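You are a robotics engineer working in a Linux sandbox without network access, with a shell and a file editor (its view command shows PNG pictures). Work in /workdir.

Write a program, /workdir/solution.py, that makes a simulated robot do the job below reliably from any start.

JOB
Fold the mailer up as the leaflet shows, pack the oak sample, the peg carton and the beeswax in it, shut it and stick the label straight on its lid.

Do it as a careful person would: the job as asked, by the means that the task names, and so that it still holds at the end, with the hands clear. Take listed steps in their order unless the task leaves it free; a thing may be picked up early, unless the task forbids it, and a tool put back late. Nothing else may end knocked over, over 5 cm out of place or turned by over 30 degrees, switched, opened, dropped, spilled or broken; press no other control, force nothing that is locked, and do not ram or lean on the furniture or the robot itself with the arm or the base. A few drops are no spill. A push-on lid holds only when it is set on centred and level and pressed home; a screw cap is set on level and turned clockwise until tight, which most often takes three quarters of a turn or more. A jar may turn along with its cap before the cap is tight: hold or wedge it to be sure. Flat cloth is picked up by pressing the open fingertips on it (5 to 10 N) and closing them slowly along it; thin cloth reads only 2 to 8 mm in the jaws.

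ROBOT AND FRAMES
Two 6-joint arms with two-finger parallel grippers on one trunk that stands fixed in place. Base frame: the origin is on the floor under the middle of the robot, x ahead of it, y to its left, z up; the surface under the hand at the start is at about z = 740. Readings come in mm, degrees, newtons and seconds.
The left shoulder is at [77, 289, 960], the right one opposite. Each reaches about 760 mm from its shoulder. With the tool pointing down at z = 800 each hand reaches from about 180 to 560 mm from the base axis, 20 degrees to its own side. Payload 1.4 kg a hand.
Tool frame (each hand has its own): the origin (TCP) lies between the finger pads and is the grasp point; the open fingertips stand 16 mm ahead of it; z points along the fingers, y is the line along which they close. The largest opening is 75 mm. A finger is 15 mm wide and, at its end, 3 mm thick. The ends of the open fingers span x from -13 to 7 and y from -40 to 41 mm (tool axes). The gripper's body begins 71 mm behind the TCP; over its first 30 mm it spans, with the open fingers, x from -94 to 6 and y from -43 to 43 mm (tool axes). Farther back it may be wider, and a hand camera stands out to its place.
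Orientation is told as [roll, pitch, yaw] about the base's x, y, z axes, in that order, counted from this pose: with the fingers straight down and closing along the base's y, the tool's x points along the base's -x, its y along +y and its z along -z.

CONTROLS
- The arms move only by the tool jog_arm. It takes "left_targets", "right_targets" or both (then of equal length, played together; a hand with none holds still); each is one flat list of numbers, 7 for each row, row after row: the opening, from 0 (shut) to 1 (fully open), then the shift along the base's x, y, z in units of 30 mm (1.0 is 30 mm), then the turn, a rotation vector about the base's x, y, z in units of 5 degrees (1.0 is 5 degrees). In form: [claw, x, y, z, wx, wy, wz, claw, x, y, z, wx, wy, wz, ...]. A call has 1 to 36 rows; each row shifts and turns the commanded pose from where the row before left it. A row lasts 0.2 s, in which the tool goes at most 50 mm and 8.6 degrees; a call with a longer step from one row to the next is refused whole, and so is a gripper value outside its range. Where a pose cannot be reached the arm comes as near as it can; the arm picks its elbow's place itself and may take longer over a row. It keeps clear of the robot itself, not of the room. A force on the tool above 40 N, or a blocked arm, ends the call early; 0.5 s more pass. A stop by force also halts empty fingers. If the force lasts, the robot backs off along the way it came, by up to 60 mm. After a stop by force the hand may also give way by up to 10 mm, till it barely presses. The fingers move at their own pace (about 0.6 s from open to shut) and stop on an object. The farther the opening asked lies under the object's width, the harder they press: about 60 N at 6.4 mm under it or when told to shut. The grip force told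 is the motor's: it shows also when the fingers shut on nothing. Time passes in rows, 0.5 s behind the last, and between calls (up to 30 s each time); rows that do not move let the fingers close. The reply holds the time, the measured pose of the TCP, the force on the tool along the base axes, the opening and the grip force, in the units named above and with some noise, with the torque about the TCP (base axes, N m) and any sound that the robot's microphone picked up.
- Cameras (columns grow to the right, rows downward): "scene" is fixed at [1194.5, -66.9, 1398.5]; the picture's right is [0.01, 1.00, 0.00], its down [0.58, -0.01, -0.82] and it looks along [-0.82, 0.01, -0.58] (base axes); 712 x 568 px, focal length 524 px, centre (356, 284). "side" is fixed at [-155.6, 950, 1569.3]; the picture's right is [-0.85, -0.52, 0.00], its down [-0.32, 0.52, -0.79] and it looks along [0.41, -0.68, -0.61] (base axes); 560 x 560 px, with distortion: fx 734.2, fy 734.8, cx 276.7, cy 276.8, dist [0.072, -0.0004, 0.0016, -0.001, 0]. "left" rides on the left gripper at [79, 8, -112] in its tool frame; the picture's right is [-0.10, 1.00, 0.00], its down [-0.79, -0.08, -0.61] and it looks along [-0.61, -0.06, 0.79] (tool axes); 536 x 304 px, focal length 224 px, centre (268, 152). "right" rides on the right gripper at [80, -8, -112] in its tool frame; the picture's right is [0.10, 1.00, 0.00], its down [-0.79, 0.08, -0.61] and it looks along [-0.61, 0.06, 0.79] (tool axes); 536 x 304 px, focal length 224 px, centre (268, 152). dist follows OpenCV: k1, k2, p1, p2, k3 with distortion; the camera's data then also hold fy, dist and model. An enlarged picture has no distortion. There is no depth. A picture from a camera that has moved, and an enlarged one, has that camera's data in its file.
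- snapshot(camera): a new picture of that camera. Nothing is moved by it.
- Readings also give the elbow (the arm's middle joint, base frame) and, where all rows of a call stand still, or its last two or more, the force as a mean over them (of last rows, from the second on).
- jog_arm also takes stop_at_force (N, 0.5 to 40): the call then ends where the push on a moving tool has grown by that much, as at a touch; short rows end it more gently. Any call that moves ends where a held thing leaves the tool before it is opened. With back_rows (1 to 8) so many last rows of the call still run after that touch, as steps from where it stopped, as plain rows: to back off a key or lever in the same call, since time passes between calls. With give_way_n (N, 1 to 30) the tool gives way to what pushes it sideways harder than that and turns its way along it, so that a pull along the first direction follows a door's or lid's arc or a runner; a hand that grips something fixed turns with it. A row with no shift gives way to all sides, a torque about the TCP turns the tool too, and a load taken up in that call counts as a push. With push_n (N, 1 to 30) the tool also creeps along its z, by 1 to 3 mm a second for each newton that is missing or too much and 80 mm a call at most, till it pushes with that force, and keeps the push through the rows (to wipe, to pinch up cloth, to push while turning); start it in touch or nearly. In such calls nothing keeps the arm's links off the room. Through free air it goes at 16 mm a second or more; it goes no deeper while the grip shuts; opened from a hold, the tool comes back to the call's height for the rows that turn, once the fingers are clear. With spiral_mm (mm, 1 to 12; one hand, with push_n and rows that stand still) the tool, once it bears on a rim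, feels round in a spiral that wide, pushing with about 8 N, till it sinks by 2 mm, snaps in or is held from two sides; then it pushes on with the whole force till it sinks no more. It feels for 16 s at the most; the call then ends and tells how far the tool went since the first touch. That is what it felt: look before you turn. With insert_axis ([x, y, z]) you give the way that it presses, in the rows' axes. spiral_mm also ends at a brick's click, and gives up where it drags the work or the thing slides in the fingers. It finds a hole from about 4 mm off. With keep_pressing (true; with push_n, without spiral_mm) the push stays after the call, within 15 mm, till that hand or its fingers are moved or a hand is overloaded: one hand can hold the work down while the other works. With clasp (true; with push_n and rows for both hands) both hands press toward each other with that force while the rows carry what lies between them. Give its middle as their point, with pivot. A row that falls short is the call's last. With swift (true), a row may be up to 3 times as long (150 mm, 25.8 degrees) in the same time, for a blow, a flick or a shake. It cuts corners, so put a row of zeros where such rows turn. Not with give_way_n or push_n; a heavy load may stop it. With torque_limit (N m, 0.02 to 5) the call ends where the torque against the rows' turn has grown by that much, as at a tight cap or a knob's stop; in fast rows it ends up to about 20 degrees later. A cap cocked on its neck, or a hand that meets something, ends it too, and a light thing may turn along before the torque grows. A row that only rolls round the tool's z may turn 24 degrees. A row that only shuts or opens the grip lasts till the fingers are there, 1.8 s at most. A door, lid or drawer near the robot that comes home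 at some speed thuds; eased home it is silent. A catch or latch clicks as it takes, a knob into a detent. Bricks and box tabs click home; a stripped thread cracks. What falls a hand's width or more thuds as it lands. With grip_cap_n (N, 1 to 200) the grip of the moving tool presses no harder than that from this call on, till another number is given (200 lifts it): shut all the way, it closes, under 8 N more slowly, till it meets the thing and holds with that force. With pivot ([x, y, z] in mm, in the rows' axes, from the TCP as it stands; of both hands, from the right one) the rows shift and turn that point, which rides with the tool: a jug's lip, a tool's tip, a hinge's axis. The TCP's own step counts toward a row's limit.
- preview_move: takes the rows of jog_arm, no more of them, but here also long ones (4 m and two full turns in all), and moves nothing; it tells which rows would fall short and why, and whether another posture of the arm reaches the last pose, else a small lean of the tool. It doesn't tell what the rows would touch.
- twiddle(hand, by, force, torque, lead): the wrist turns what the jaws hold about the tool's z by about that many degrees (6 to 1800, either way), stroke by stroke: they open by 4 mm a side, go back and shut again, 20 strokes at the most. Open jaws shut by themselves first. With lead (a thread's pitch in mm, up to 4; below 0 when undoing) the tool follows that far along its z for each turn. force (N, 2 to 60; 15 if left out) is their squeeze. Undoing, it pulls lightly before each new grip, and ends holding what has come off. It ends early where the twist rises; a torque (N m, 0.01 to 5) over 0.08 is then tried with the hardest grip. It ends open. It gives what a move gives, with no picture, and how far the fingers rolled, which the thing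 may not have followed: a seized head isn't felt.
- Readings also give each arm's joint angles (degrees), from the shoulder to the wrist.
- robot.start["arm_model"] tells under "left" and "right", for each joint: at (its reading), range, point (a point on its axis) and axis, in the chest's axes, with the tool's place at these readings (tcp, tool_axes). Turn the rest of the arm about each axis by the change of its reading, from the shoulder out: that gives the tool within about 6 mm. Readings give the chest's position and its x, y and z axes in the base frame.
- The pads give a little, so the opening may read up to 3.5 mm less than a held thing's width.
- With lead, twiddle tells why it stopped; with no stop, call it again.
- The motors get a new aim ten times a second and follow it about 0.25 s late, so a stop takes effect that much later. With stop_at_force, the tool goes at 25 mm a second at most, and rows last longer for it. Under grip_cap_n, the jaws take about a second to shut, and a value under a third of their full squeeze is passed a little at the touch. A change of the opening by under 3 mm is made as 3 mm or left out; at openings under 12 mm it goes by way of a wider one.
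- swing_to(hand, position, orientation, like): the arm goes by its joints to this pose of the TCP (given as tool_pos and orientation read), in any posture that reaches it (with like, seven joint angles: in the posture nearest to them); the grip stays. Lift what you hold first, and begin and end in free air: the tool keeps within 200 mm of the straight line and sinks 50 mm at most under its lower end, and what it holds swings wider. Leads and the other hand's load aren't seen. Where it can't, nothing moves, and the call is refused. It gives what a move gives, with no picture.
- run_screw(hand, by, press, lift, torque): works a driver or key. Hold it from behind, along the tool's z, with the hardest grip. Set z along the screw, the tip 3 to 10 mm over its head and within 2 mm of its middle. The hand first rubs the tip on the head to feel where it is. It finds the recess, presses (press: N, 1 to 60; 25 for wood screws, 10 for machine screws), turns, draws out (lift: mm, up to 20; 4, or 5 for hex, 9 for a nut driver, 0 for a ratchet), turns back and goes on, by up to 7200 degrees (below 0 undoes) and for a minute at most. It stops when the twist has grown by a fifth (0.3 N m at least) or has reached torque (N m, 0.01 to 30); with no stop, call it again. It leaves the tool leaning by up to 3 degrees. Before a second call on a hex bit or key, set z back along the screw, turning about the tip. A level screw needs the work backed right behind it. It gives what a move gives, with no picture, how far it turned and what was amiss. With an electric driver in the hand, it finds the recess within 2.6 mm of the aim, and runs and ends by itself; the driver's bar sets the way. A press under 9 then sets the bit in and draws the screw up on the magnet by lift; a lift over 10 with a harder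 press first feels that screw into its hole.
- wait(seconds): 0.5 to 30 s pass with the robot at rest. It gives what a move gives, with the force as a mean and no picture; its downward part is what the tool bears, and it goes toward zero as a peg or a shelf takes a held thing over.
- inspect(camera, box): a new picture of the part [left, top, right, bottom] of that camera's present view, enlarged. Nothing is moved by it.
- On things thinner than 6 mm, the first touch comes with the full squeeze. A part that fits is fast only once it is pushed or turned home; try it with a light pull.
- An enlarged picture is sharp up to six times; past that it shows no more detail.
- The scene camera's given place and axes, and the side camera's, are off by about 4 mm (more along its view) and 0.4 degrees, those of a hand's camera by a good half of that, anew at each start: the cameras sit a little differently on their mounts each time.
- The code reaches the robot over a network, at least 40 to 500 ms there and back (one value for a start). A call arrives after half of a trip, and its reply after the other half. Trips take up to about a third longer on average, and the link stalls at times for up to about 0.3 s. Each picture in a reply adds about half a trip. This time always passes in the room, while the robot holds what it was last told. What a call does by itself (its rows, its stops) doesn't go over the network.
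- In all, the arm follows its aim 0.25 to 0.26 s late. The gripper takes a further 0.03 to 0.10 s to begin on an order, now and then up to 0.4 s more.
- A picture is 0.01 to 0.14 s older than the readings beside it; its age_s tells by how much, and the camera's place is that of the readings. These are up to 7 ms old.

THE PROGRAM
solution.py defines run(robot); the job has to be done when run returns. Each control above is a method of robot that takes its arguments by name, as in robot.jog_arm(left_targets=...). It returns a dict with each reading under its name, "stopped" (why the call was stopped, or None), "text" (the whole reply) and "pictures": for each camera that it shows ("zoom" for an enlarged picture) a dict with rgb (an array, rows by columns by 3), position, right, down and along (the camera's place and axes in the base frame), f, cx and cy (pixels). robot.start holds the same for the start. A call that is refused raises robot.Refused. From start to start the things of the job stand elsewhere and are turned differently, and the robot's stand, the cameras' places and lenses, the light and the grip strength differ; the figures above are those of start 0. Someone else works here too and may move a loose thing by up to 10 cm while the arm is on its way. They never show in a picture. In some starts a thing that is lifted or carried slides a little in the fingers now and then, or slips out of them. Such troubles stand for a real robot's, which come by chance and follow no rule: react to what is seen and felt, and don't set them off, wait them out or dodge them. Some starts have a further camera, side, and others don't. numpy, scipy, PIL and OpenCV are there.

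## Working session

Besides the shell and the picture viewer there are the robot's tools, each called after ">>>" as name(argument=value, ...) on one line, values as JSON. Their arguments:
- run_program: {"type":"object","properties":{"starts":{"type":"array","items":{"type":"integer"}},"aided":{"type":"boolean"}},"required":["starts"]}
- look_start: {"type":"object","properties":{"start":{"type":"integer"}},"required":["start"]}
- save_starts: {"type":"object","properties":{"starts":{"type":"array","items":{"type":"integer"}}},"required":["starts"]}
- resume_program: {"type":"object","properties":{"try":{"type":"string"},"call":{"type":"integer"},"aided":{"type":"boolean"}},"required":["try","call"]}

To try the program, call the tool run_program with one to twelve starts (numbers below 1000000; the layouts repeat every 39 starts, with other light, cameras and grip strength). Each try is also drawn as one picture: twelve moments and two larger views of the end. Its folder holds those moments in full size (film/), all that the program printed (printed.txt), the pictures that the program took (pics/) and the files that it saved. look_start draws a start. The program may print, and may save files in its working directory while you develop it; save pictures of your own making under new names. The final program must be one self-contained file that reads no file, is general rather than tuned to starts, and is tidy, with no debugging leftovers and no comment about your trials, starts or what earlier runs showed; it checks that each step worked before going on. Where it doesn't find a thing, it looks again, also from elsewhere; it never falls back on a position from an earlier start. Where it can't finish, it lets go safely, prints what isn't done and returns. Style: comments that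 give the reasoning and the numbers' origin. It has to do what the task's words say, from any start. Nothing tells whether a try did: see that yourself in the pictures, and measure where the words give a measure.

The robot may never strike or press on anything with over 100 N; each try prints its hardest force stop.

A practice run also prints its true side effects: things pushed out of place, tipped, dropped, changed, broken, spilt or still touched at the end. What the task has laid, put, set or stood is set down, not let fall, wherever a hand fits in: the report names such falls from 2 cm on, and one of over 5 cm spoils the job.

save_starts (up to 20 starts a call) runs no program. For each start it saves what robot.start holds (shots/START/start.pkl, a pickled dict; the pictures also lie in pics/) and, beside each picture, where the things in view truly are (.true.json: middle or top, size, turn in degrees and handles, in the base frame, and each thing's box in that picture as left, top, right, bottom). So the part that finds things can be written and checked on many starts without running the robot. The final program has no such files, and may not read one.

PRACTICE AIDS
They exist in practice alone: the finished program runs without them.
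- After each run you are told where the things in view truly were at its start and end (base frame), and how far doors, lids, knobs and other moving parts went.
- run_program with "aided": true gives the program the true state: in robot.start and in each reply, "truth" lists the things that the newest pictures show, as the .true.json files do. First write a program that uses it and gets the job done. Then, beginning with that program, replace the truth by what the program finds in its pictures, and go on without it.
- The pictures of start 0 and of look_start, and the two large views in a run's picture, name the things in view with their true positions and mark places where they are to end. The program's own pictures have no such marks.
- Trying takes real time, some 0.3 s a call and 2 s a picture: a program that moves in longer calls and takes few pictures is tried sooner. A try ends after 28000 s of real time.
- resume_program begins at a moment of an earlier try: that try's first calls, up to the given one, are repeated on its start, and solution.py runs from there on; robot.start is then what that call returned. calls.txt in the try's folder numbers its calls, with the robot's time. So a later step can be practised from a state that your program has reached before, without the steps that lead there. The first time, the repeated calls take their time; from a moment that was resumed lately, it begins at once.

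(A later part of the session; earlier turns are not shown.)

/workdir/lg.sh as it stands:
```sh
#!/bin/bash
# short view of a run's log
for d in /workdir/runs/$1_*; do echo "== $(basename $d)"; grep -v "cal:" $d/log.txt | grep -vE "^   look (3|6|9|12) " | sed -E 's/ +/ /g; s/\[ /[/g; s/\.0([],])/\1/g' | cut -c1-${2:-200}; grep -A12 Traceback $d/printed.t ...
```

>>> run_program(starts=[6,15,37], aided=true)

```text
start 6: the program ran to its end; ended at 12 s after 13 calls; force stops 0; side effects: none; picture: runs/024_start6/film.png
truly, at the start (base frame, mm): mailer middle [274.0, -94.0, 741.0], turned -88.0 degrees; oak sample middle [466.0, 149.0, 748.0], turned -97.0 degrees; mailer inside top [278.0, -94.0, 743.0], turned -88.0 degrees; peg carton middle [361.0, 220.0, 748.0], turned 70.0 degrees; beeswax middle [255.0, 235.0, 748.0], turned 60.0 degrees; label middle [486.0, -346.0, 815.0], turned -91.0 degrees; mailer back wall middle [367.0, -92.0, 741.0], turned to -0.0 degrees (shut 90.0, open 0.0); mailer right back ear middle [369.0, -208.0, 741.0], turned to 0.0 degrees (shut 90.0, open 0.0); mailer right outer wall middle [277.0, -222.0, 741.0], turned to -0.0 degrees (shut 90.0, open 0.0); mailer front wall middle [180.0, -97.0, 741.0], turned to -0.0 degrees (shut 90.0, open 0.0); mailer right wall top middle [278.0, -260.0, 741.0], turned to 0.0 degrees (shut 90.0, open 0.0); mailer lid middle [459.0, -89.0, 741.0], turned to -0.0 degrees (shut 90.0, open 0.0); mailer left wall top middle [269.0, 72.0, 741.0], turned to 0.0 degrees (shut 90.0, open 0.0); mailer left inner wall middle [268.0, 109.0, 741.0], turned to 0.0 degrees (shut 90.0, open 0.0); mailer right front ear middle [185.0, -213.0, 741.0], turned to -0.0 degrees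 (shut 90.0, open 0.0); mailer left back ear middle [362.0, 25.0, 741.0], turned to 0.0 degrees (shut 90.0, open 0.0)
truly, at the end (base frame, mm): mailer middle [274.0, -94.0, 741.0], turned -88.0 degrees; oak sample middle [466.0, 149.0, 748.0], turned -97.0 degrees; mailer inside top [278.0, -94.0, 743.0], turned -88.0 degrees; peg carton middle [361.0, 220.0, 748.0], turned 70.0 degrees; beeswax middle [255.0, 235.0, 748.0], turned 60.0 degrees; label middle [486.0, -346.0, 815.0], turned -91.0 degrees; mailer right lid wing middle [462.0, -197.0, 741.0], turned to 0.0 degrees (shut 90.0, open 0.0); mailer front wall middle [180.0, -97.0, 741.0], turned to -0.0 degrees (shut 90.0, open 0.0); mailer left front ear middle [178.0, 20.0, 741.0], turned to -0.0 degrees (shut 90.0, open 0.0); mailer left outer wall middle [270.0, 34.0, 741.0], turned to -0.0 degrees (shut 90.0, open 0.0); mailer right back ear middle [369.0, -208.0, 741.0], turned to 0.0 degrees (shut 90.0, open 0.0); label feeder middle [519.0, -347.0, 777.0], turned -91.0 degrees; mailer left wall top middle [269.0, 72.0, 741.0], turned to 0.0 degrees (shut 90.0, open 0.0); mailer lid middle [459.0, -89.0, 741.0], turned to -0.0 degrees (shut 90.0, open 0.0); mailer tuck flap middle [547.0, -87.0, 741.0], turned to -0.0 degrees (shut 90.0, open 0.0); mailer back wall middle [367.0, -92.0, 741.0], turned to -0.0 degrees (shut 90.0, open 0.0)
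truly, parts that move: mailer back wall turns from 90 (shut) to 0 (open) degrees: -0 at the start, -0 to -0 on the way, -0 at the end; mailer right back ear turns from 90 (shut) to 0 (open) degrees: 0 at the start, 0 to 0 on the way, 0 at the end; mailer right outer wall turns from 90 (shut) to 0 (open) degrees: -0 at the start, -0 to -0 on the way, -0 at the end; mailer front wall turns from 90 (shut) to 0 (open) degrees: -0 at the start, -0 to -0 on the way, -0 at the end; mailer right wall top turns from 90 (shut) to 0 (open) degrees: 0 at the start, 0 to 0 on the way, 0 at the end; mailer lid turns from 90 (shut) to 0 (open) degrees: -0 at the start, -0 to -0 on the way, -0 at the end; mailer left wall top turns from 90 (shut) to 0 (open) degrees: 0 at the start, 0 to 0 on the way, 0 at the end; mailer left inner wall turns from 90 (shut) to 0 (open) degrees: 0 at the start, 0 to 0 on the way, 0 at the end
Traceback (most recent call last):
  File "solution.py", line 828, in run
    try: experiment(d)
         ~~~~~~~~~~^^^
  File "solution.py", line 842, in experiment
    d.go(right=F(aim((130, 200, 70), -110, (0, -20))), left=F(aim((-40, -60, 70), 180, (-20, 8))))
    ~~~~^^^^^^^^^^^^^^^^^^^^^^^^^^^^^^^^^^^^^^^^^^^^^^^^^^^^^^^^^^^^^^^^^^^^^^^^^^^^^^^^^^^^^^^^^^
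  File "solution.py", line 699, in go
    self.play(paths, speed, rest=1 if within else 0)
    ~~~~~~~~~^^^^^^^^^^^^^^^^^^^^^^^^^^^^^^^^^^^^^^^
  File "solution.py", line 691, in play
    raise Hindered(reply["stopped"] or "a pose was out of reach")
<run_path>.Hindered: a pose was out of reach

start 15: the program ran to its end; ended at 58 s after 40 calls; force stops 0; side effects: care box is still touched; picture: runs/024_start15/film.png
truly, at the start (base frame, mm): mailer middle [338.0, -95.0, 741.0], turned -109.0 degrees; oak sample middle [497.0, 258.0, 748.0], turned -14.0 degrees; mailer inside top [342.0, -97.0, 743.0], turned -109.0 degrees; peg carton middle [363.0, 281.0, 748.0], turned 0.0 degrees; beeswax middle [386.0, 187.0, 748.0], turned -5.0 degrees; label middle [460.0, -405.0, 815.0], turned -112.0 degrees; mailer left front ear middle [289.0, 45.0, 741.0], turned to -0.0 degrees (shut 90.0, open 0.0); mailer left wall top middle [392.0, 61.0, 741.0], turned to 0.0 degrees (shut 90.0, open 0.0); mailer left inner wall middle [404.0, 97.0, 741.0], turned to 0.0 degrees (shut 90.0, open 0.0); mailer left outer wall middle [380.0, 26.0, 741.0], turned to -0.0 degrees (shut 90.0, open 0.0); mailer right outer wall middle [296.0, -216.0, 741.0], turned to -0.0 degrees (shut 90.0, open 0.0); mailer front wall middle [250.0, -65.0, 741.0], turned to 0.0 degrees (shut 90.0, open 0.0); mailer right front ear middle [213.0, -175.0, 741.0], turned to -0.0 degrees (shut 90.0, open 0.0); mailer back wall middle [427.0, -126.0, 741.0], turned to -0.0 degrees (shut 90.0, open 0.0); mailer right wall top middle [284.0, -252.0, 741.0], turned to 0.0 degrees (shut 90.0, open 0.0); mailer right back ear middle [387.0, -235.0, 741.0], turned to 0.0 degrees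 (shut 90.0, open 0.0)
truly, at the end (base frame, mm): mailer middle [338.0, -96.0, 741.0], turned -109.0 degrees; oak sample middle [497.0, 258.0, 748.0], turned -14.0 degrees; mailer inside top [342.0, -97.0, 743.0], turned -109.0 degrees; peg carton middle [363.0, 281.0, 748.0], turned 0.0 degrees; beeswax middle [386.0, 187.0, 748.0], turned -5.0 degrees; label middle [460.0, -405.0, 815.0], turned -112.0 degrees; mailer front wall middle [250.0, -65.0, 742.0], turned to 0.1 degrees (shut 90.0, open 0.0); mailer back wall middle [426.0, -126.0, 742.0], turned to 0.5 degrees (shut 90.0, open 0.0); mailer left outer wall middle [380.0, 25.0, 742.0], turned to 0.2 degrees (shut 90.0, open 0.0); mailer right lid wing middle [478.0, -258.0, 742.0], turned to 0.3 degrees (shut 90.0, open 0.0); mailer left front ear middle [289.0, 44.0, 742.0], turned to 0.0 degrees (shut 90.0, open 0.0); mailer left back ear middle [463.0, -16.0, 742.0], turned to -0.0 degrees (shut 90.0, open 0.0); mailer right outer wall middle [296.0, -217.0, 742.0], turned to 0.2 degrees (shut 90.0, open 0.0); mailer left wall top middle [392.0, 61.0, 742.0], turned to -0.0 degrees (shut 90.0, open 0.0); label feeder middle [490.0, -417.0, 777.0], turned -112.0 degrees; mailer right front ear middle [213.0, -175.0, 742.0], turned to 0.0 degrees (shut 90.0, open 0.0)
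truly, parts that move: mailer left front ear turns from 90 (shut) to 0 (open) degrees: -0 at the start, -0 to -0 on the way, 0 at the end; mailer left wall top turns from 90 (shut) to 0 (open) degrees: 0 at the start, 0 to 0 on the way, -0 at the end; mailer left inner wall turns from 90 (shut) to 0 (open) degrees: 0 at the start, 0 to 0 on the way, 0 at the end; mailer left outer wall turns from 90 (shut) to 0 (open) degrees: -0 at the start, -0 to 0.2 on the way, 0.2 at the end; mailer right outer wall turns from 90 (shut) to 0 (open) degrees: -0 at the start, -0 to 0.2 on the way, 0.2 at the end; mailer front wall turns from 90 (shut) to 0 (open) degrees: 0 at the start, 0 to 0.1 on the way, 0.1 at the end; mailer right front ear turns from 90 (shut) to 0 (open) degrees: -0 at the start, -0 to -0 on the way, 0 at the end; mailer back wall turns from 90 (shut) to 0 (open) degrees: -0 at the start, -0 to 0.5 on the way, 0.5 at the end

start 37: the program ran to its end; ended at 53 s after 40 calls; force stops 0; side effects: care box is still touched; picture: runs/024_start37/film.png
truly, at the start (base frame, mm): mailer middle [343.0, -45.0, 741.0], turned -116.0 degrees; oak sample middle [519.0, 358.0, 748.0], turned 151.0 degrees; mailer inside top [346.0, -47.0, 743.0], turned -116.0 degrees; peg carton middle [386.0, 349.0, 748.0], turned -138.0 degrees; beeswax middle [224.0, 333.0, 748.0], turned -176.0 degrees; label middle [269.0, -366.0, 815.0], turned -113.0 degrees; mailer front wall middle [258.0, -5.0, 741.0], turned to 0.0 degrees (shut 90.0, open 0.0); mailer left front ear middle [310.0, 99.0, 741.0], turned to -0.0 degrees (shut 90.0, open 0.0); mailer left inner wall middle [430.0, 138.0, 741.0], turned to 0.0 degrees (shut 90.0, open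 0.0); mailer right front ear middle [209.0, -110.0, 741.0], turned to -0.0 degrees (shut 90.0, open 0.0); mailer left wall top middle [414.0, 104.0, 741.0], turned to 0.0 degrees (shut 90.0, open 0.0); mailer right outer wall middle [287.0, -161.0, 741.0], turned to -0.0 degrees (shut 90.0, open 0.0); mailer left outer wall middle [398.0, 70.0, 741.0], turned to -0.0 degrees (shut 90.0, open 0.0); mailer right wall top middle [271.0, -195.0, 741.0], turned to 0.0 degrees (shut 90.0, open 0.0); mailer back wall middle [427.0, -86.0, 741.0], turned to -0.0 degrees (shut 90.0, open 0.0); mailer right back ear middle [375.0, -190.0, 741.0], turned to 0.0 degrees (shut 90.0, open 0.0)
truly, at the end (base frame, mm): mailer middle [342.0, -45.0, 741.0], turned -116.0 degrees; oak sample middle [519.0, 358.0, 748.0], turned 151.0 degrees; mailer inside top [346.0, -47.0, 743.0], turned -116.0 degrees; peg carton middle [386.0, 349.0, 748.0], turned -138.0 degrees; beeswax middle [224.0, 333.0, 748.0], turned -176.0 degrees; label middle [269.0, -366.0, 815.0], turned -113.0 degrees; mailer front wall middle [258.0, -5.0, 742.0], turned to 0.1 degrees (shut 90.0, open 0.0); mailer back wall middle [427.0, -86.0, 742.0], turned to 0.8 degrees (shut 90.0, open 0.0); mailer left outer wall middle [398.0, 70.0, 742.0], turned to 0.2 degrees (shut 90.0, open 0.0); mailer right lid wing middle [463.0, -223.0, 742.0], turned to 0.5 degrees (shut 90.0, open 0.0); mailer left front ear middle [310.0, 99.0, 742.0], turned to 0.0 degrees (shut 90.0, open 0.0); mailer left back ear middle [476.0, 20.0, 742.0], turned to -0.0 degrees (shut 90.0, open 0.0); mailer right outer wall middle [287.0, -161.0, 742.0], turned to 0.2 degrees (shut 90.0, open 0.0); mailer left wall top middle [414.0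, 104.0, 742.0], turned to -0.0 degrees (shut 90.0, open 0.0); mailer right front ear middle [209.0, -110.0, 742.0], turned to 0.0 degrees (shut 90.0, open 0.0); mailer right back ear middle [375.0, -190.0, 742.0], turned to -0.0 degrees (shut 90.0, open 0.0)
truly, parts that move: mailer front wall turns from 90 (shut) to 0 (open) degrees: 0 at the start, 0 to 0.1 on the way, 0.1 at the end; mailer left front ear turns from 90 (shut) to 0 (open) degrees: -0 at the start, -0 to -0 on the way, 0 at the end; mailer left inner wall turns from 90 (shut) to 0 (open) degrees: 0 at the start, 0 to 0 on the way, 0 at the end; mailer right front ear turns from 90 (shut) to 0 (open) degrees: -0 at the start, -0 to -0 on the way, 0 at the end; mailer left wall top turns from 90 (shut) to 0 (open) degrees: 0 at the start, 0 to 0 on the way, -0 at the end; mailer right outer wall turns from 90 (shut) to 0 (open) degrees: -0 at the start, -0 to 0.2 on the way, 0.2 at the end; mailer left outer wall turns from 90 (shut) to 0 (open) degrees: -0 at the start, -0 to 0.2 on the way, 0.2 at the end; mailer right wall top turns from 90 (shut) to 0 (open) degrees: 0 at the start, 0 to 0 on the way, -0 at the end
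```

```bash
cd /workdir && ./lg.sh 024
```

```text
== 024_start15
 look 20 lr 158/178 d [0.4 -0.5 -0.1] 
21 t=26 edge: M=338,-95,742,-109,0 | r at[119.7 218.8 1. ] err[-0.3 -3.2 1. ] w0 
22 t=30 top: M=338,-95,742,-109,0 | r at[116.3 125.3 153.1] err[-3.7 -38. -20.2] w0 
23 t=33 low: M=338,-95,742,-109,0 | r at[115.9 182. 40.7] err[-4.1 -36. -8.2] w0 
24 t=34 released: M=338,-95,742,-109,0 | r at[126.2 232.4 96.2] err[1.2 -0.6 -2.6] w0 
26 t=37 let go: M=338,-96,742,-109,0 
 look 34 lr 175/191 d [-0. -0.2 0. ] 
35 t=48 edge: M=338,-96,741,-109,0 | r at[120. 218.3 0.8] err[0. -3.7 0.8] w0 
36 t=53 top: M=338,-96,741,-109,0 | r at[121.8 72.9 132.7] err[1.8 -29.8 -25.9] w0 
37 t=55 low: M=338,-96,741,-109,0 | r at[117.1 174.5 39.7] err[-2.9 -38.2 -16.1] w0 
38 t=57 released: M=338,-96,741,-109,0 | r at[123.9 227.5 104.5] err[-1.1 -0.1 -1.3] w0 
 look 40 lr 37/163 d [-0.1 0. 0. ] ba=25
40 t=57 rest: M=338,-96,741,-109,0 
== 024_start37
 look 21 lr 157/171 d [0.4 -0.4 0. ] 
22 t=25 edge: M=343,-45,742,-116,0 | r at[121.4 217.8 0.7] err[1.4 -4.2 0.7] w0 
23 t=29 top: M=343,-45,742,-116,0 | r at[116. 130. 158.1] err[-4. -33.4 -15.2] w0 
24 t=32 low: M=343,-45,742,-116,0 | r at[115.5 185.3 42.6] err[-4.5 -32.7 -6.2] w0 
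25 t=33 released: M=343,-45,742,-116,0 | r at[124.6 233.5 100.1] err[-0.4 0.5 1.3] w0 
27 t=35 let go: M=342,-45,742,-116,0 
 look 34 lr 147/190 d [-0.3 -0.5 0.1] fr=15
35 t=45 edge: M=342,-45,741,-116,0 | r at[121.6 217.5 0.5] err[1.6 -4.5 0.5] w0 
36 t=49 top: M=342,-45,741,-116,0 | r at[126.6 77.3 134.2] err[6.6 -25.3 -24.4] w0 
37 t=51 low: M=342,-45,741,-116,0 | r at[117.9 178.9 44. ] err[-2.1 -33.8 -11.9] w0 
38 t=53 released: M=342,-45,741,-116,0 | r at[125.1 227.8 107.5] err[0.1 0.1 1.6] w0 
 look 40 lr 8/138 d [-0. -0.1 0. ] fr=15 ba=27
40 t=53 rest: M=342,-45,741,-116,0 
== 024_start6
 13 ["left hand out of reach, approached as far as the arm can: row 15 (row 15: the arm would meet the robot's body; short by 6.0 mm and 1.0 degrees)"]
  File "solution.py", line 691, in play
    raise Hindered(reply["stopped"] or "a pose was out of reach")
<run_path>.Hindered: a pose was out of reach
```

```bash
cd /workdir; wc -l src/*.py *.py
```

```text
   195 src/a_geo.py
   194 src/b_see.py
   133 src/c_world.py
   199 src/d_move.py
    59 src/e_fold.py
    58 src/y_dev.py
    24 src/z_exp.py
    53 body.py
    21 caps.py
    55 capsfit.py
    16 dv.py
    49 fake.py
   297 lib0.py
    15 mont.py
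    75 plan.py
   862 solution.py
    34 t1.py
     6 t10.py
    16 t2.py
    15 t3.py
    18 t5.py
    19 t6.py
    25 t7.py
    26 t8.py
     7 t9.py
    15 tools.py
  2486 total
```

```bash
cd /workdir; cat src/a_geo.py src/d_move.py
```

```text
import cv2
import numpy as np
from scipy.spatial.transform import Rotation

X, Y, Z = np.eye(3)
TABLE = 740.0
CARD = 3.0
HANDS = ("left", "right")


# ---------------------------------------------------------------- poses (4 x 4, mm and degrees)

def unit(v):
    return np.asarray(v, float) / np.linalg.norm(v)


def pose(R, p):
    T = np.eye(4)
    T[:3, :3], T[:3, 3] = R, p
    return T


def shift(x=0.0, y=0.0, z=0.0):
    return pose(np.eye(3), (x, y, z))


def spin(axis, degrees, about=(0, 0, 0)):
    """A turn about the line through `about` along the unit vector `axis`."""
    x, y, z = axis
    K = np.array([[0, -z, y], [z, 0, -x], [-y, x, 0]])
    R = np.eye(3) + np.sin(np.radians(degrees)) * K + (1 - np.cos(np.radians(degrees))) * K @ K
    return pose(R, about - R @ about)


def nudge(six, about):
    """A turn by the rotation vector six[3:] about a point, then a shift by six[:3]."""
    angle = np.linalg.norm(six[3:])
    return shift(*six[:3]) @ spin(six[3:] / max(angle, 1e-12), angle, about)


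def between(A, B):
    """The shift and the rotation vector that take pose A to pose B."""
    return np.r_[B[:3, 3] - A[:3, 3], Rotation.from_matrix(B[:3, :3] @ A[:3, :3].T).as_rotvec(degrees=True)]


def inverse(T):
    return pose(T[:3, :3].T, -T[:3, :3].T @ T[:3, 3])


def apply(T, points):
    return np.asarray(points, float) @ T[:3, :3].T + T[:3, 3]


def cos(degrees):
    return np.cos(np.radians(degrees))


def sin(degrees):
    return np.sin(np.radians(degrees))


# ---------------------------------------------------------------- the blank

def mirrored(half):
    return half + [(-u, v) for u, v in reversed(half)]


def blank_panels():
    """name -> (parent, point on the crease, crease axis, outline), as the blank lies flat."""
    notch = [(11 * cos(a), -127.5 + 11 * sin(a)) for a in (70, 35, 0)]
    corner = [(55 + 22 * cos(a), 283 + 22 * sin(a)) for a in (0, 22, 45, 68, 90)]
    panels = {
        "floor": (None, (0, 0), X, mirrored([(93.2, -59), (93.2, 59)])),
        "front": ("floor", (0, -59), -X, mirrored(notch + [(90.3, -127.5), (90.3, -59)])),
        "back": ("floor", (0, 59), X, mirrored([(90.3, 59), (90.3, 128)])),
        "lid": ("back", (0, 128), X, mirrored([(82.4, 128), (82.4, 243)])),
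        "tuck": ("lid", (0, 243), X, mirrored([(77, 243)] + corner)),
    }
    ear = [(90, 62), (141, 62), (144, 65), (144, 110.5), (119, 124), (90, 125.3)]
    one_side = {
        "front ear": ("front", 90, [(u, -v) for u, v in ear]),
        "back ear": ("back", 90, ear),
        "outer": ("floor", 93.2, [(93.2, -60.2), (162.3, -60.2), (162.3, 60.2), (93.2, 60.2)]),
        "top": ("outer", 162.3, [(162.3, -56.3), (169.2, -56), (169.2, 56), (162.3, 56.3)]),
        "inner": ("top", 169.2, [(169.2, -56), (235.3, -52.8), (235.3, 52.8), (169.2, 56)]),
        "wing": ("lid", 81.7, [(81.7, 130.5), (91, 131.4), (99.3, 134.6), (111.2, 142.7), (124, 155.2),
                               (136.6, 171.6), (141, 179.4), (141, 214.5), (81.7, 236)]),
    }
    for side, s in (("right", 1), ("left", -1)):
        for name, (parent, crease, outline) in one_side.items():
            parent = f"{side} {parent}" if parent in one_side else parent
            panels[f"{side} {name}"] = (parent, (s * crease, 0), -s * Y, [(s * u, v) for u, v in outline])
    return {name: (parent, np.array([*at, CARD / 2]), axis, np.array([(u, v, CARD / 2) for u, v in outline]))
            for name, (parent, at, axis, outline) in panels.items()}


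PANELS = blank_panels()
CREASES = list(PANELS)[1:]


def panel_frames(floor, angles):
    """name -> the pose that carries the flat blank's coordinates to where that panel is."""
    frames = {"floor": floor}
    for name in CREASES:
        parent, at, axis, _ = PANELS[name]
        frames[name] = frames[parent] @ spin(axis, angles.get(name, 0.0), at)
    return frames


def lineage(name):
    """The creases between the floor and a panel."""
    return [] if name == "floor" else lineage(PANELS[name][0]) + [name]


def panel_map():
    """Which panel (counted from 1) each square millimetre of the flat blank belongs to."""
    owner = np.zeros((640, 640), np.uint8)
    for k, (_, _, _, outline) in enumerate(PANELS.values()):
        cv2.fillPoly(owner, [np.round((outline[:, :2] + 320) * 8).astype(np.int32)], k + 1, shift=3)
    return owner


OWNER = panel_map()


def owner_at(points):
    ij = np.clip(np.nan_to_num(points[..., :2]) + 320.5, 0, 639).astype(int)
    return OWNER[ij[..., 1], ij[..., 0]]


def edge_samples():
    """A point every 4 mm round each panel: its panel, place and outward normal, and whether the edge is cut."""
    panel, points, normals = [], [], []
    for k, (_, _, _, outline) in enumerate(PANELS.values()):
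        following = np.roll(outline, -1, 0)
        sense = np.sign(np.cross(outline, following)[:, 2].sum())
        for a, b in zip(outline, following):
            n = max(1, int(np.linalg.norm(b - a) / 4))
            panel += [k] * n
            points += [a + (b - a) * (i + 0.5) / n for i in range(n)]
            normals += [sense * np.cross(unit(b - a), Z)] * n
    panel, points, normals = np.array(panel), np.array(points), np.array(normals)
    cut = np.ones(len(panel), bool)
    for k, (parent, at, axis, _) in enumerate(PANELS.values()):
        if parent:
            on_crease = np.linalg.norm(np.cross(points - at, axis), axis=1) < 1
            beside = owner_at(points + 2 * normals) == k + 1
            cut &= ~(on_crease & ((panel == k) | beside))
    return panel, points, normals, cut


EDGE_PANEL, EDGE_POINT, EDGE_NORMAL, EDGE_CUT = edge_samples()


# ---------------------------------------------------------------- kinematics

REAL_JOINTS = [0, 1, 3, 4, 5, 6]


class Chain:
    """Kinematics of one arm, from the table in robot.start."""

    def __init__(self, start, hand):
        model = start["arm_model"][hand]
        chest = pose(np.array(start["chest axes"], float).T, start["chest position"])
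        self.at = np.array(model["at"])[REAL_JOINTS]
        self.limits = np.array(model["range"])[REAL_JOINTS]
        self.points = apply(chest, np.array(model["point"])[REAL_JOINTS])
        self.axes = np.array([unit(chest[:3, :3] @ a) for a in np.array(model["axis"])[REAL_JOINTS]])
        self.tool = chest @ pose(Rotation.from_matrix(np.array(model["tool_axes"]).T).as_matrix(), model["tcp"])

    def forward(self, q):
        """The tool's pose, and each joint's point and axis."""
        T, points, axes = np.eye(4), np.zeros((6, 3)), np.zeros((6, 3))
        for k in range(6):
            points[k], axes[k] = T[:3, :3] @ self.points[k] + T[:3, 3], T[:3, :3] @ self.axes[k]
            T = T @ spin(self.axes[k], q[k] - self.at[k], self.points[k])
        return T @ self.tool, points, axes

    def jacobian(self, q):
        """mm and degrees at the TCP for each degree of each joint."""
        tool, points, axes = self.forward(q)
        return np.vstack([np.radians(np.cross(axes, tool[:3, 3] - points)).T, axes.T])

    def solve(self, tool, q):
        """The joint angles for a pose, sought from q on, and how far they miss it (a degree counts as 4 mm)."""
        weight = np.array([1, 1, 1, 4, 4, 4.0])
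        for _ in range(40):
            miss = between(self.forward(q)[0], tool) * weight
            if np.abs(miss).max() < 0.05:
                break
            J = self.jacobian(q) * weight[:, None]
            step = np.linalg.solve(J.T @ J + 0.05 * np.eye(6), J.T @ miss)
            q = np.clip(q + step * min(1, 20 / np.abs(step).max()), *self.limits.T)
        return q, np.abs(miss).max()


# ---------------------------------------------------------------- moving

OPEN = 75.0
ROW = 0.2
# Degrees that each joint gives for a newton metre.
GIVE = np.array([0.72, 0.72, 0.72, 5.7, 5.7, 5.7])


class Hindered(Exception):
    """A step did not go as it should."""


class Aim:
    """Where a hand is to be: its true pose, its opening, and the force that it is to put on the tool point `at`."""

    def __init__(self, tool, width, force=(0, 0, 0), at=(0, 0, 16)):
        self.tool, self.width, self.force, self.at = tool, width, np.array(force, float), np.array(at, float)

    def moved(self, T):
        return Aim(T @ self.tool, self.width, T[:3, :3] @ self.force, self.at)

    def but(self, width=None, force=None):
        return Aim(self.tool, self.width if width is None else width, self.force if force is None else force, self.at)

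    def toward(self, other, share):
        tool = nudge(between(self.tool, other.tool) * share, self.tool[:3, 3]) @ self.tool
        return Aim(tool, other.width, self.force + (other.force - self.force) * share, other.at)


def aim(point, camera, lean=(0, 0), width=0.0, force=(0, 0, 0), at=(0, 0, 16)):
    """The hand with its point `at` on `point`, fingers down, the camera's side toward the bearing `camera`,
    and its top leant toward +u and then toward +v by `lean`."""
    turn = spin(-X, lean[1]) @ spin(Y, lean[0]) @ spin(Z, camera) @ spin(X, 180)
    return Aim(shift(*point) @ turn @ shift(*-np.array(at, float)), width, force, at)


def fingertip(width, finger=0):
    """The corners of a fingertip (+1 or -1 along the tool's y), or of both (0)."""
    sides = [s * (width / 2 + y) for s in ([finger] if finger else [1, -1]) for y in (0, 4.5)]
    return np.array([(x, y, 16.3) for x in (-8.5, 7) for y in sides])


def touch(point, way, camera, lean=(0, 0), width=0.0, force=(0, 0, 0), finger=0):
    """As `aim`, with the fingertip that leads along `way` just touching the plane across it at `point`."""
    corners = fingertip(width, finger)
    middle = corners.mean(0)
    turn = aim(point, camera, lean).tool[:3, :3]
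    ahead = ((corners - middle) @ turn.T @ way).max()
    return aim(np.array(point) - ahead * np.array(way), camera, lean, width, force, middle)


def finger_skin(width, finger):
    """Points on the edges of a finger's last 44 mm (or of both fingers'), from its outline in the pictures."""
    z = np.arange(16.3, -28, -1.5)
    slope, back = np.interp(-z, (-16.3, 0, 20, 33), (-8.5, -19.5, -32, -48)), np.interp(-z, (-16.3, 0, 12, 28), (4.5, 5.5, 8, 14))
    return np.concatenate([np.c_[x + 0 * z, s * (width / 2 + y) + 0 * z, z] for s in ([finger] if finger else [1, -1])
                           for x, y in ((7, 0), (7, back), (-8.5, back), (slope, 0), (slope, 4.5))])


def against(panel, frame, spot, camera, lean, width=0.0, finger=0, force=(0, 0, 0)):
    """The hand with its fingertip behind `spot` of a panel, so near that the finger touches the outer face.
    `force` is told in the flat blank's axes."""
    tip = fingertip(width, finger).mean(0)
    hand = aim(apply(frame, (*spot, 0)), camera, lean, width, frame[:3, :3] @ force, tip)
    skin = apply(inverse(frame) @ hand.tool, finger_skin(width, finger))
    over = skin[owner_at(skin) == list(PANELS).index(panel) + 1, 2].max()
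    return hand.moved(shift(*-over * frame[:3, 2]))


def hooked(frame, edge, inward, camera, lean, tip, overlap=0.0, along=0.0, across=0.0, width=0.0):
    """The hand with its point `tip` reaching `overlap` past a panel's edge, behind its outer face. It pushes
    `along` the panel (`inward` from the edge) and `across` it."""
    inward, normal = frame[:3, :3] @ inward, frame[:3, 2]
    hand = aim(apply(frame, (*edge, 0)), camera, lean, width, along * inward + across * normal, tip)
    fingers = hand.tool[:3, 2]
    return hand.moved(shift(*overlap * (fingers if fingers @ normal < 0 else inward)))


class Arm:
    """Turns aims into rows. The joints stick till the command leads them by a certain angle, which is learnt."""

    def __init__(self, world, hand, start):
        self.world, self.hand, self.chain = world, hand, world.chains[hand]
        self.lead = np.outer([-1, 1], [0.3, 1.0, 0.8, 0.6, 0.6, 0.4])
        self.way = np.zeros(6)
        self.read(start)
        self.command, self.aim, self.aim_q = self.told, Aim(self.tool(), OPEN), self.q

    def read(self, reply):
        turn = Rotation.from_euler("xyz", reply[self.hand + "_orientation"], degrees=True).as_matrix()
        self.told = pose(turn @ np.diag([-1.0, 1, -1]), reply[self.hand + "_tool_pos"])
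        self.q = self.chain.solve(self.told, np.array(reply[self.hand + "_joint angles"])[REAL_JOINTS])[0]
        self.width = reply[self.hand + "_width"]
        self.force = np.array(reply[self.hand + "_contact_force"])

    def tool(self):
        return self.world.correction(self.hand, self.q, self.way) @ self.told

    def torques(self, q, goal):
        wrench = np.r_[goal.force, np.cross(goal.tool[:3, :3] @ goal.at, goal.force) * np.radians(1)]
        return wrench @ self.chain.jacobian(q) / np.radians(1) / 1000

    def row(self, goal):
        q = self.aim_q
        for _ in range(2):
            q = self.chain.solve(inverse(self.world.correction(self.hand, q, self.way)) @ goal.tool, q)[0]
        told = inverse(self.world.correction(self.hand, q, self.way)) @ goal.tool
        load = GIVE * self.torques(q, goal)
        change = q - self.aim_q + 0.3 * (load - GIVE * self.torques(self.aim_q, self.aim))
        self.way = np.clip(self.way + change / 0.1, -1, 1)
        lead = self.lead.mean(0) + (self.lead[1] - self.lead[0]) / 2 * self.way + load
        command = self.chain.forward(q + lead)[0] @ inverse(self.chain.forward(q)[0]) @ told
        step = between(self.command, command)
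        self.command, self.aim, self.aim_q = command, goal, q
        n = int(max(np.linalg.norm(step[:3]) / 48, np.linalg.norm(step[3:]) / 8.3)) + 1
        return [[goal.width / OPEN, *(step[:3] / n / 30), *(step[3:] / n / 5)]] * n

    def learn(self):
        lead = self.chain.solve(self.command, self.q)[0] - self.q
        for side, moved in enumerate((self.way < -0.99, self.way > 0.99)):
            self.lead[side, moved] += 0.7 * np.clip(lead - self.lead[side], -0.8, 0.8)[moved]

    def restart(self):
        """Lets the next move set out from where the hand is, not from where it was to be."""
        self.aim, self.aim_q = Aim(self.tool(), self.aim.width), self.q


class Rig:
    """The robot, as told in the world's true frame."""

    def __init__(self, robot):
        self.robot = robot
        self.world = World(robot.start)
        self.arms = {hand: Arm(self.world, hand, robot.start) for hand in HANDS}
        for hand in HANDS:
            self.world.mounts[hand] = find_mount(View(robot.start["pictures"][hand]), hand)[0]

    def call(self, tool, **arguments):
        return getattr(self.robot, tool)(**arguments)

    def play(self, paths, speed, rest=0, **options):
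        """Takes each hand through its aims (the hands' n-th aims together) at `speed` mm a second."""
        rows = {hand: [] for hand in paths}
        for k in range(max(map(len, paths.values()))):
            legs = {hand: (self.arms[hand].aim, path[min(k, len(path) - 1)]) for hand, path in paths.items()}
            count = 1
            for begin, end in legs.values():
                change = between(begin.tool, end.tool)
                length = max(np.linalg.norm(change[:3]), np.linalg.norm(change[3:]) * 3,
                             np.linalg.norm(end.force - begin.force) * 2)
                count = max(count, length / (speed * ROW), np.linalg.norm(change[3:]) / 7.5)
            count = int(np.ceil(count - 0.05))
            for i in range(count):
                for hand, (begin, end) in legs.items():
                    rows[hand] += self.arms[hand].row(begin.toward(end, (i + 1) / count))
                for made in rows.values():
                    made += [[made[-1][0]] + [0] * 6] * (max(map(len, rows.values())) - len(made))
        for made in rows.values():
            made += [[made[-1][0]] + [0] * 6] * rest
        total = max(map(len, rows.values()))
        for first in range(0, total, 36):
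            reply = self.call("jog_arm", **options, **{
                hand + "_targets": [float(x) for row in made[first:first + 36] for x in row] for hand, made in rows.items()})
            for arm in self.arms.values():
                arm.read(reply)
            if reply["stopped"] or "out of reach" in reply["text"]:
                raise Hindered(reply["stopped"] or "a pose was out of reach")
        return reply

    def go(self, speed=170, within=None, **paths):
        """Through free air; with `within`, it corrects till the fingertips are so many mm from the last aims."""
        for _ in range(4):
            for hand in paths:
                self.arms[hand].restart()
            self.play(paths, speed, rest=1 if within else 0)
            for hand in paths:
                self.arms[hand].learn()
            paths = {hand: path[-1:] for hand, path in paths.items() if within and np.linalg.norm(
                apply(self.arms[hand].tool(), path[-1].at) - apply(path[-1].tool, path[-1].at)) > within}
            if not paths:
                break

    def push(self, speed=50, rest=0, **paths):
        """In touch with something: the lag tells nothing about the joints' friction then."""
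        return self.play(paths, speed, rest)

    def view(self, name, picture=None):
        view = View(picture or self.call("snapshot", camera=name)["pictures"][name])
        view.name = name
        if name in HANDS:
            view.q, view.way = self.arms[name].q, self.arms[name].way
        self.world.place(view)
        view.hidden = np.maximum(*(hand_mask(view, arm.tool(), arm.width) for arm in self.arms.values()))
        return view

    def look(self, *names, **options):
        return self.world.fit([self.view(name) for name in names], **options)
```

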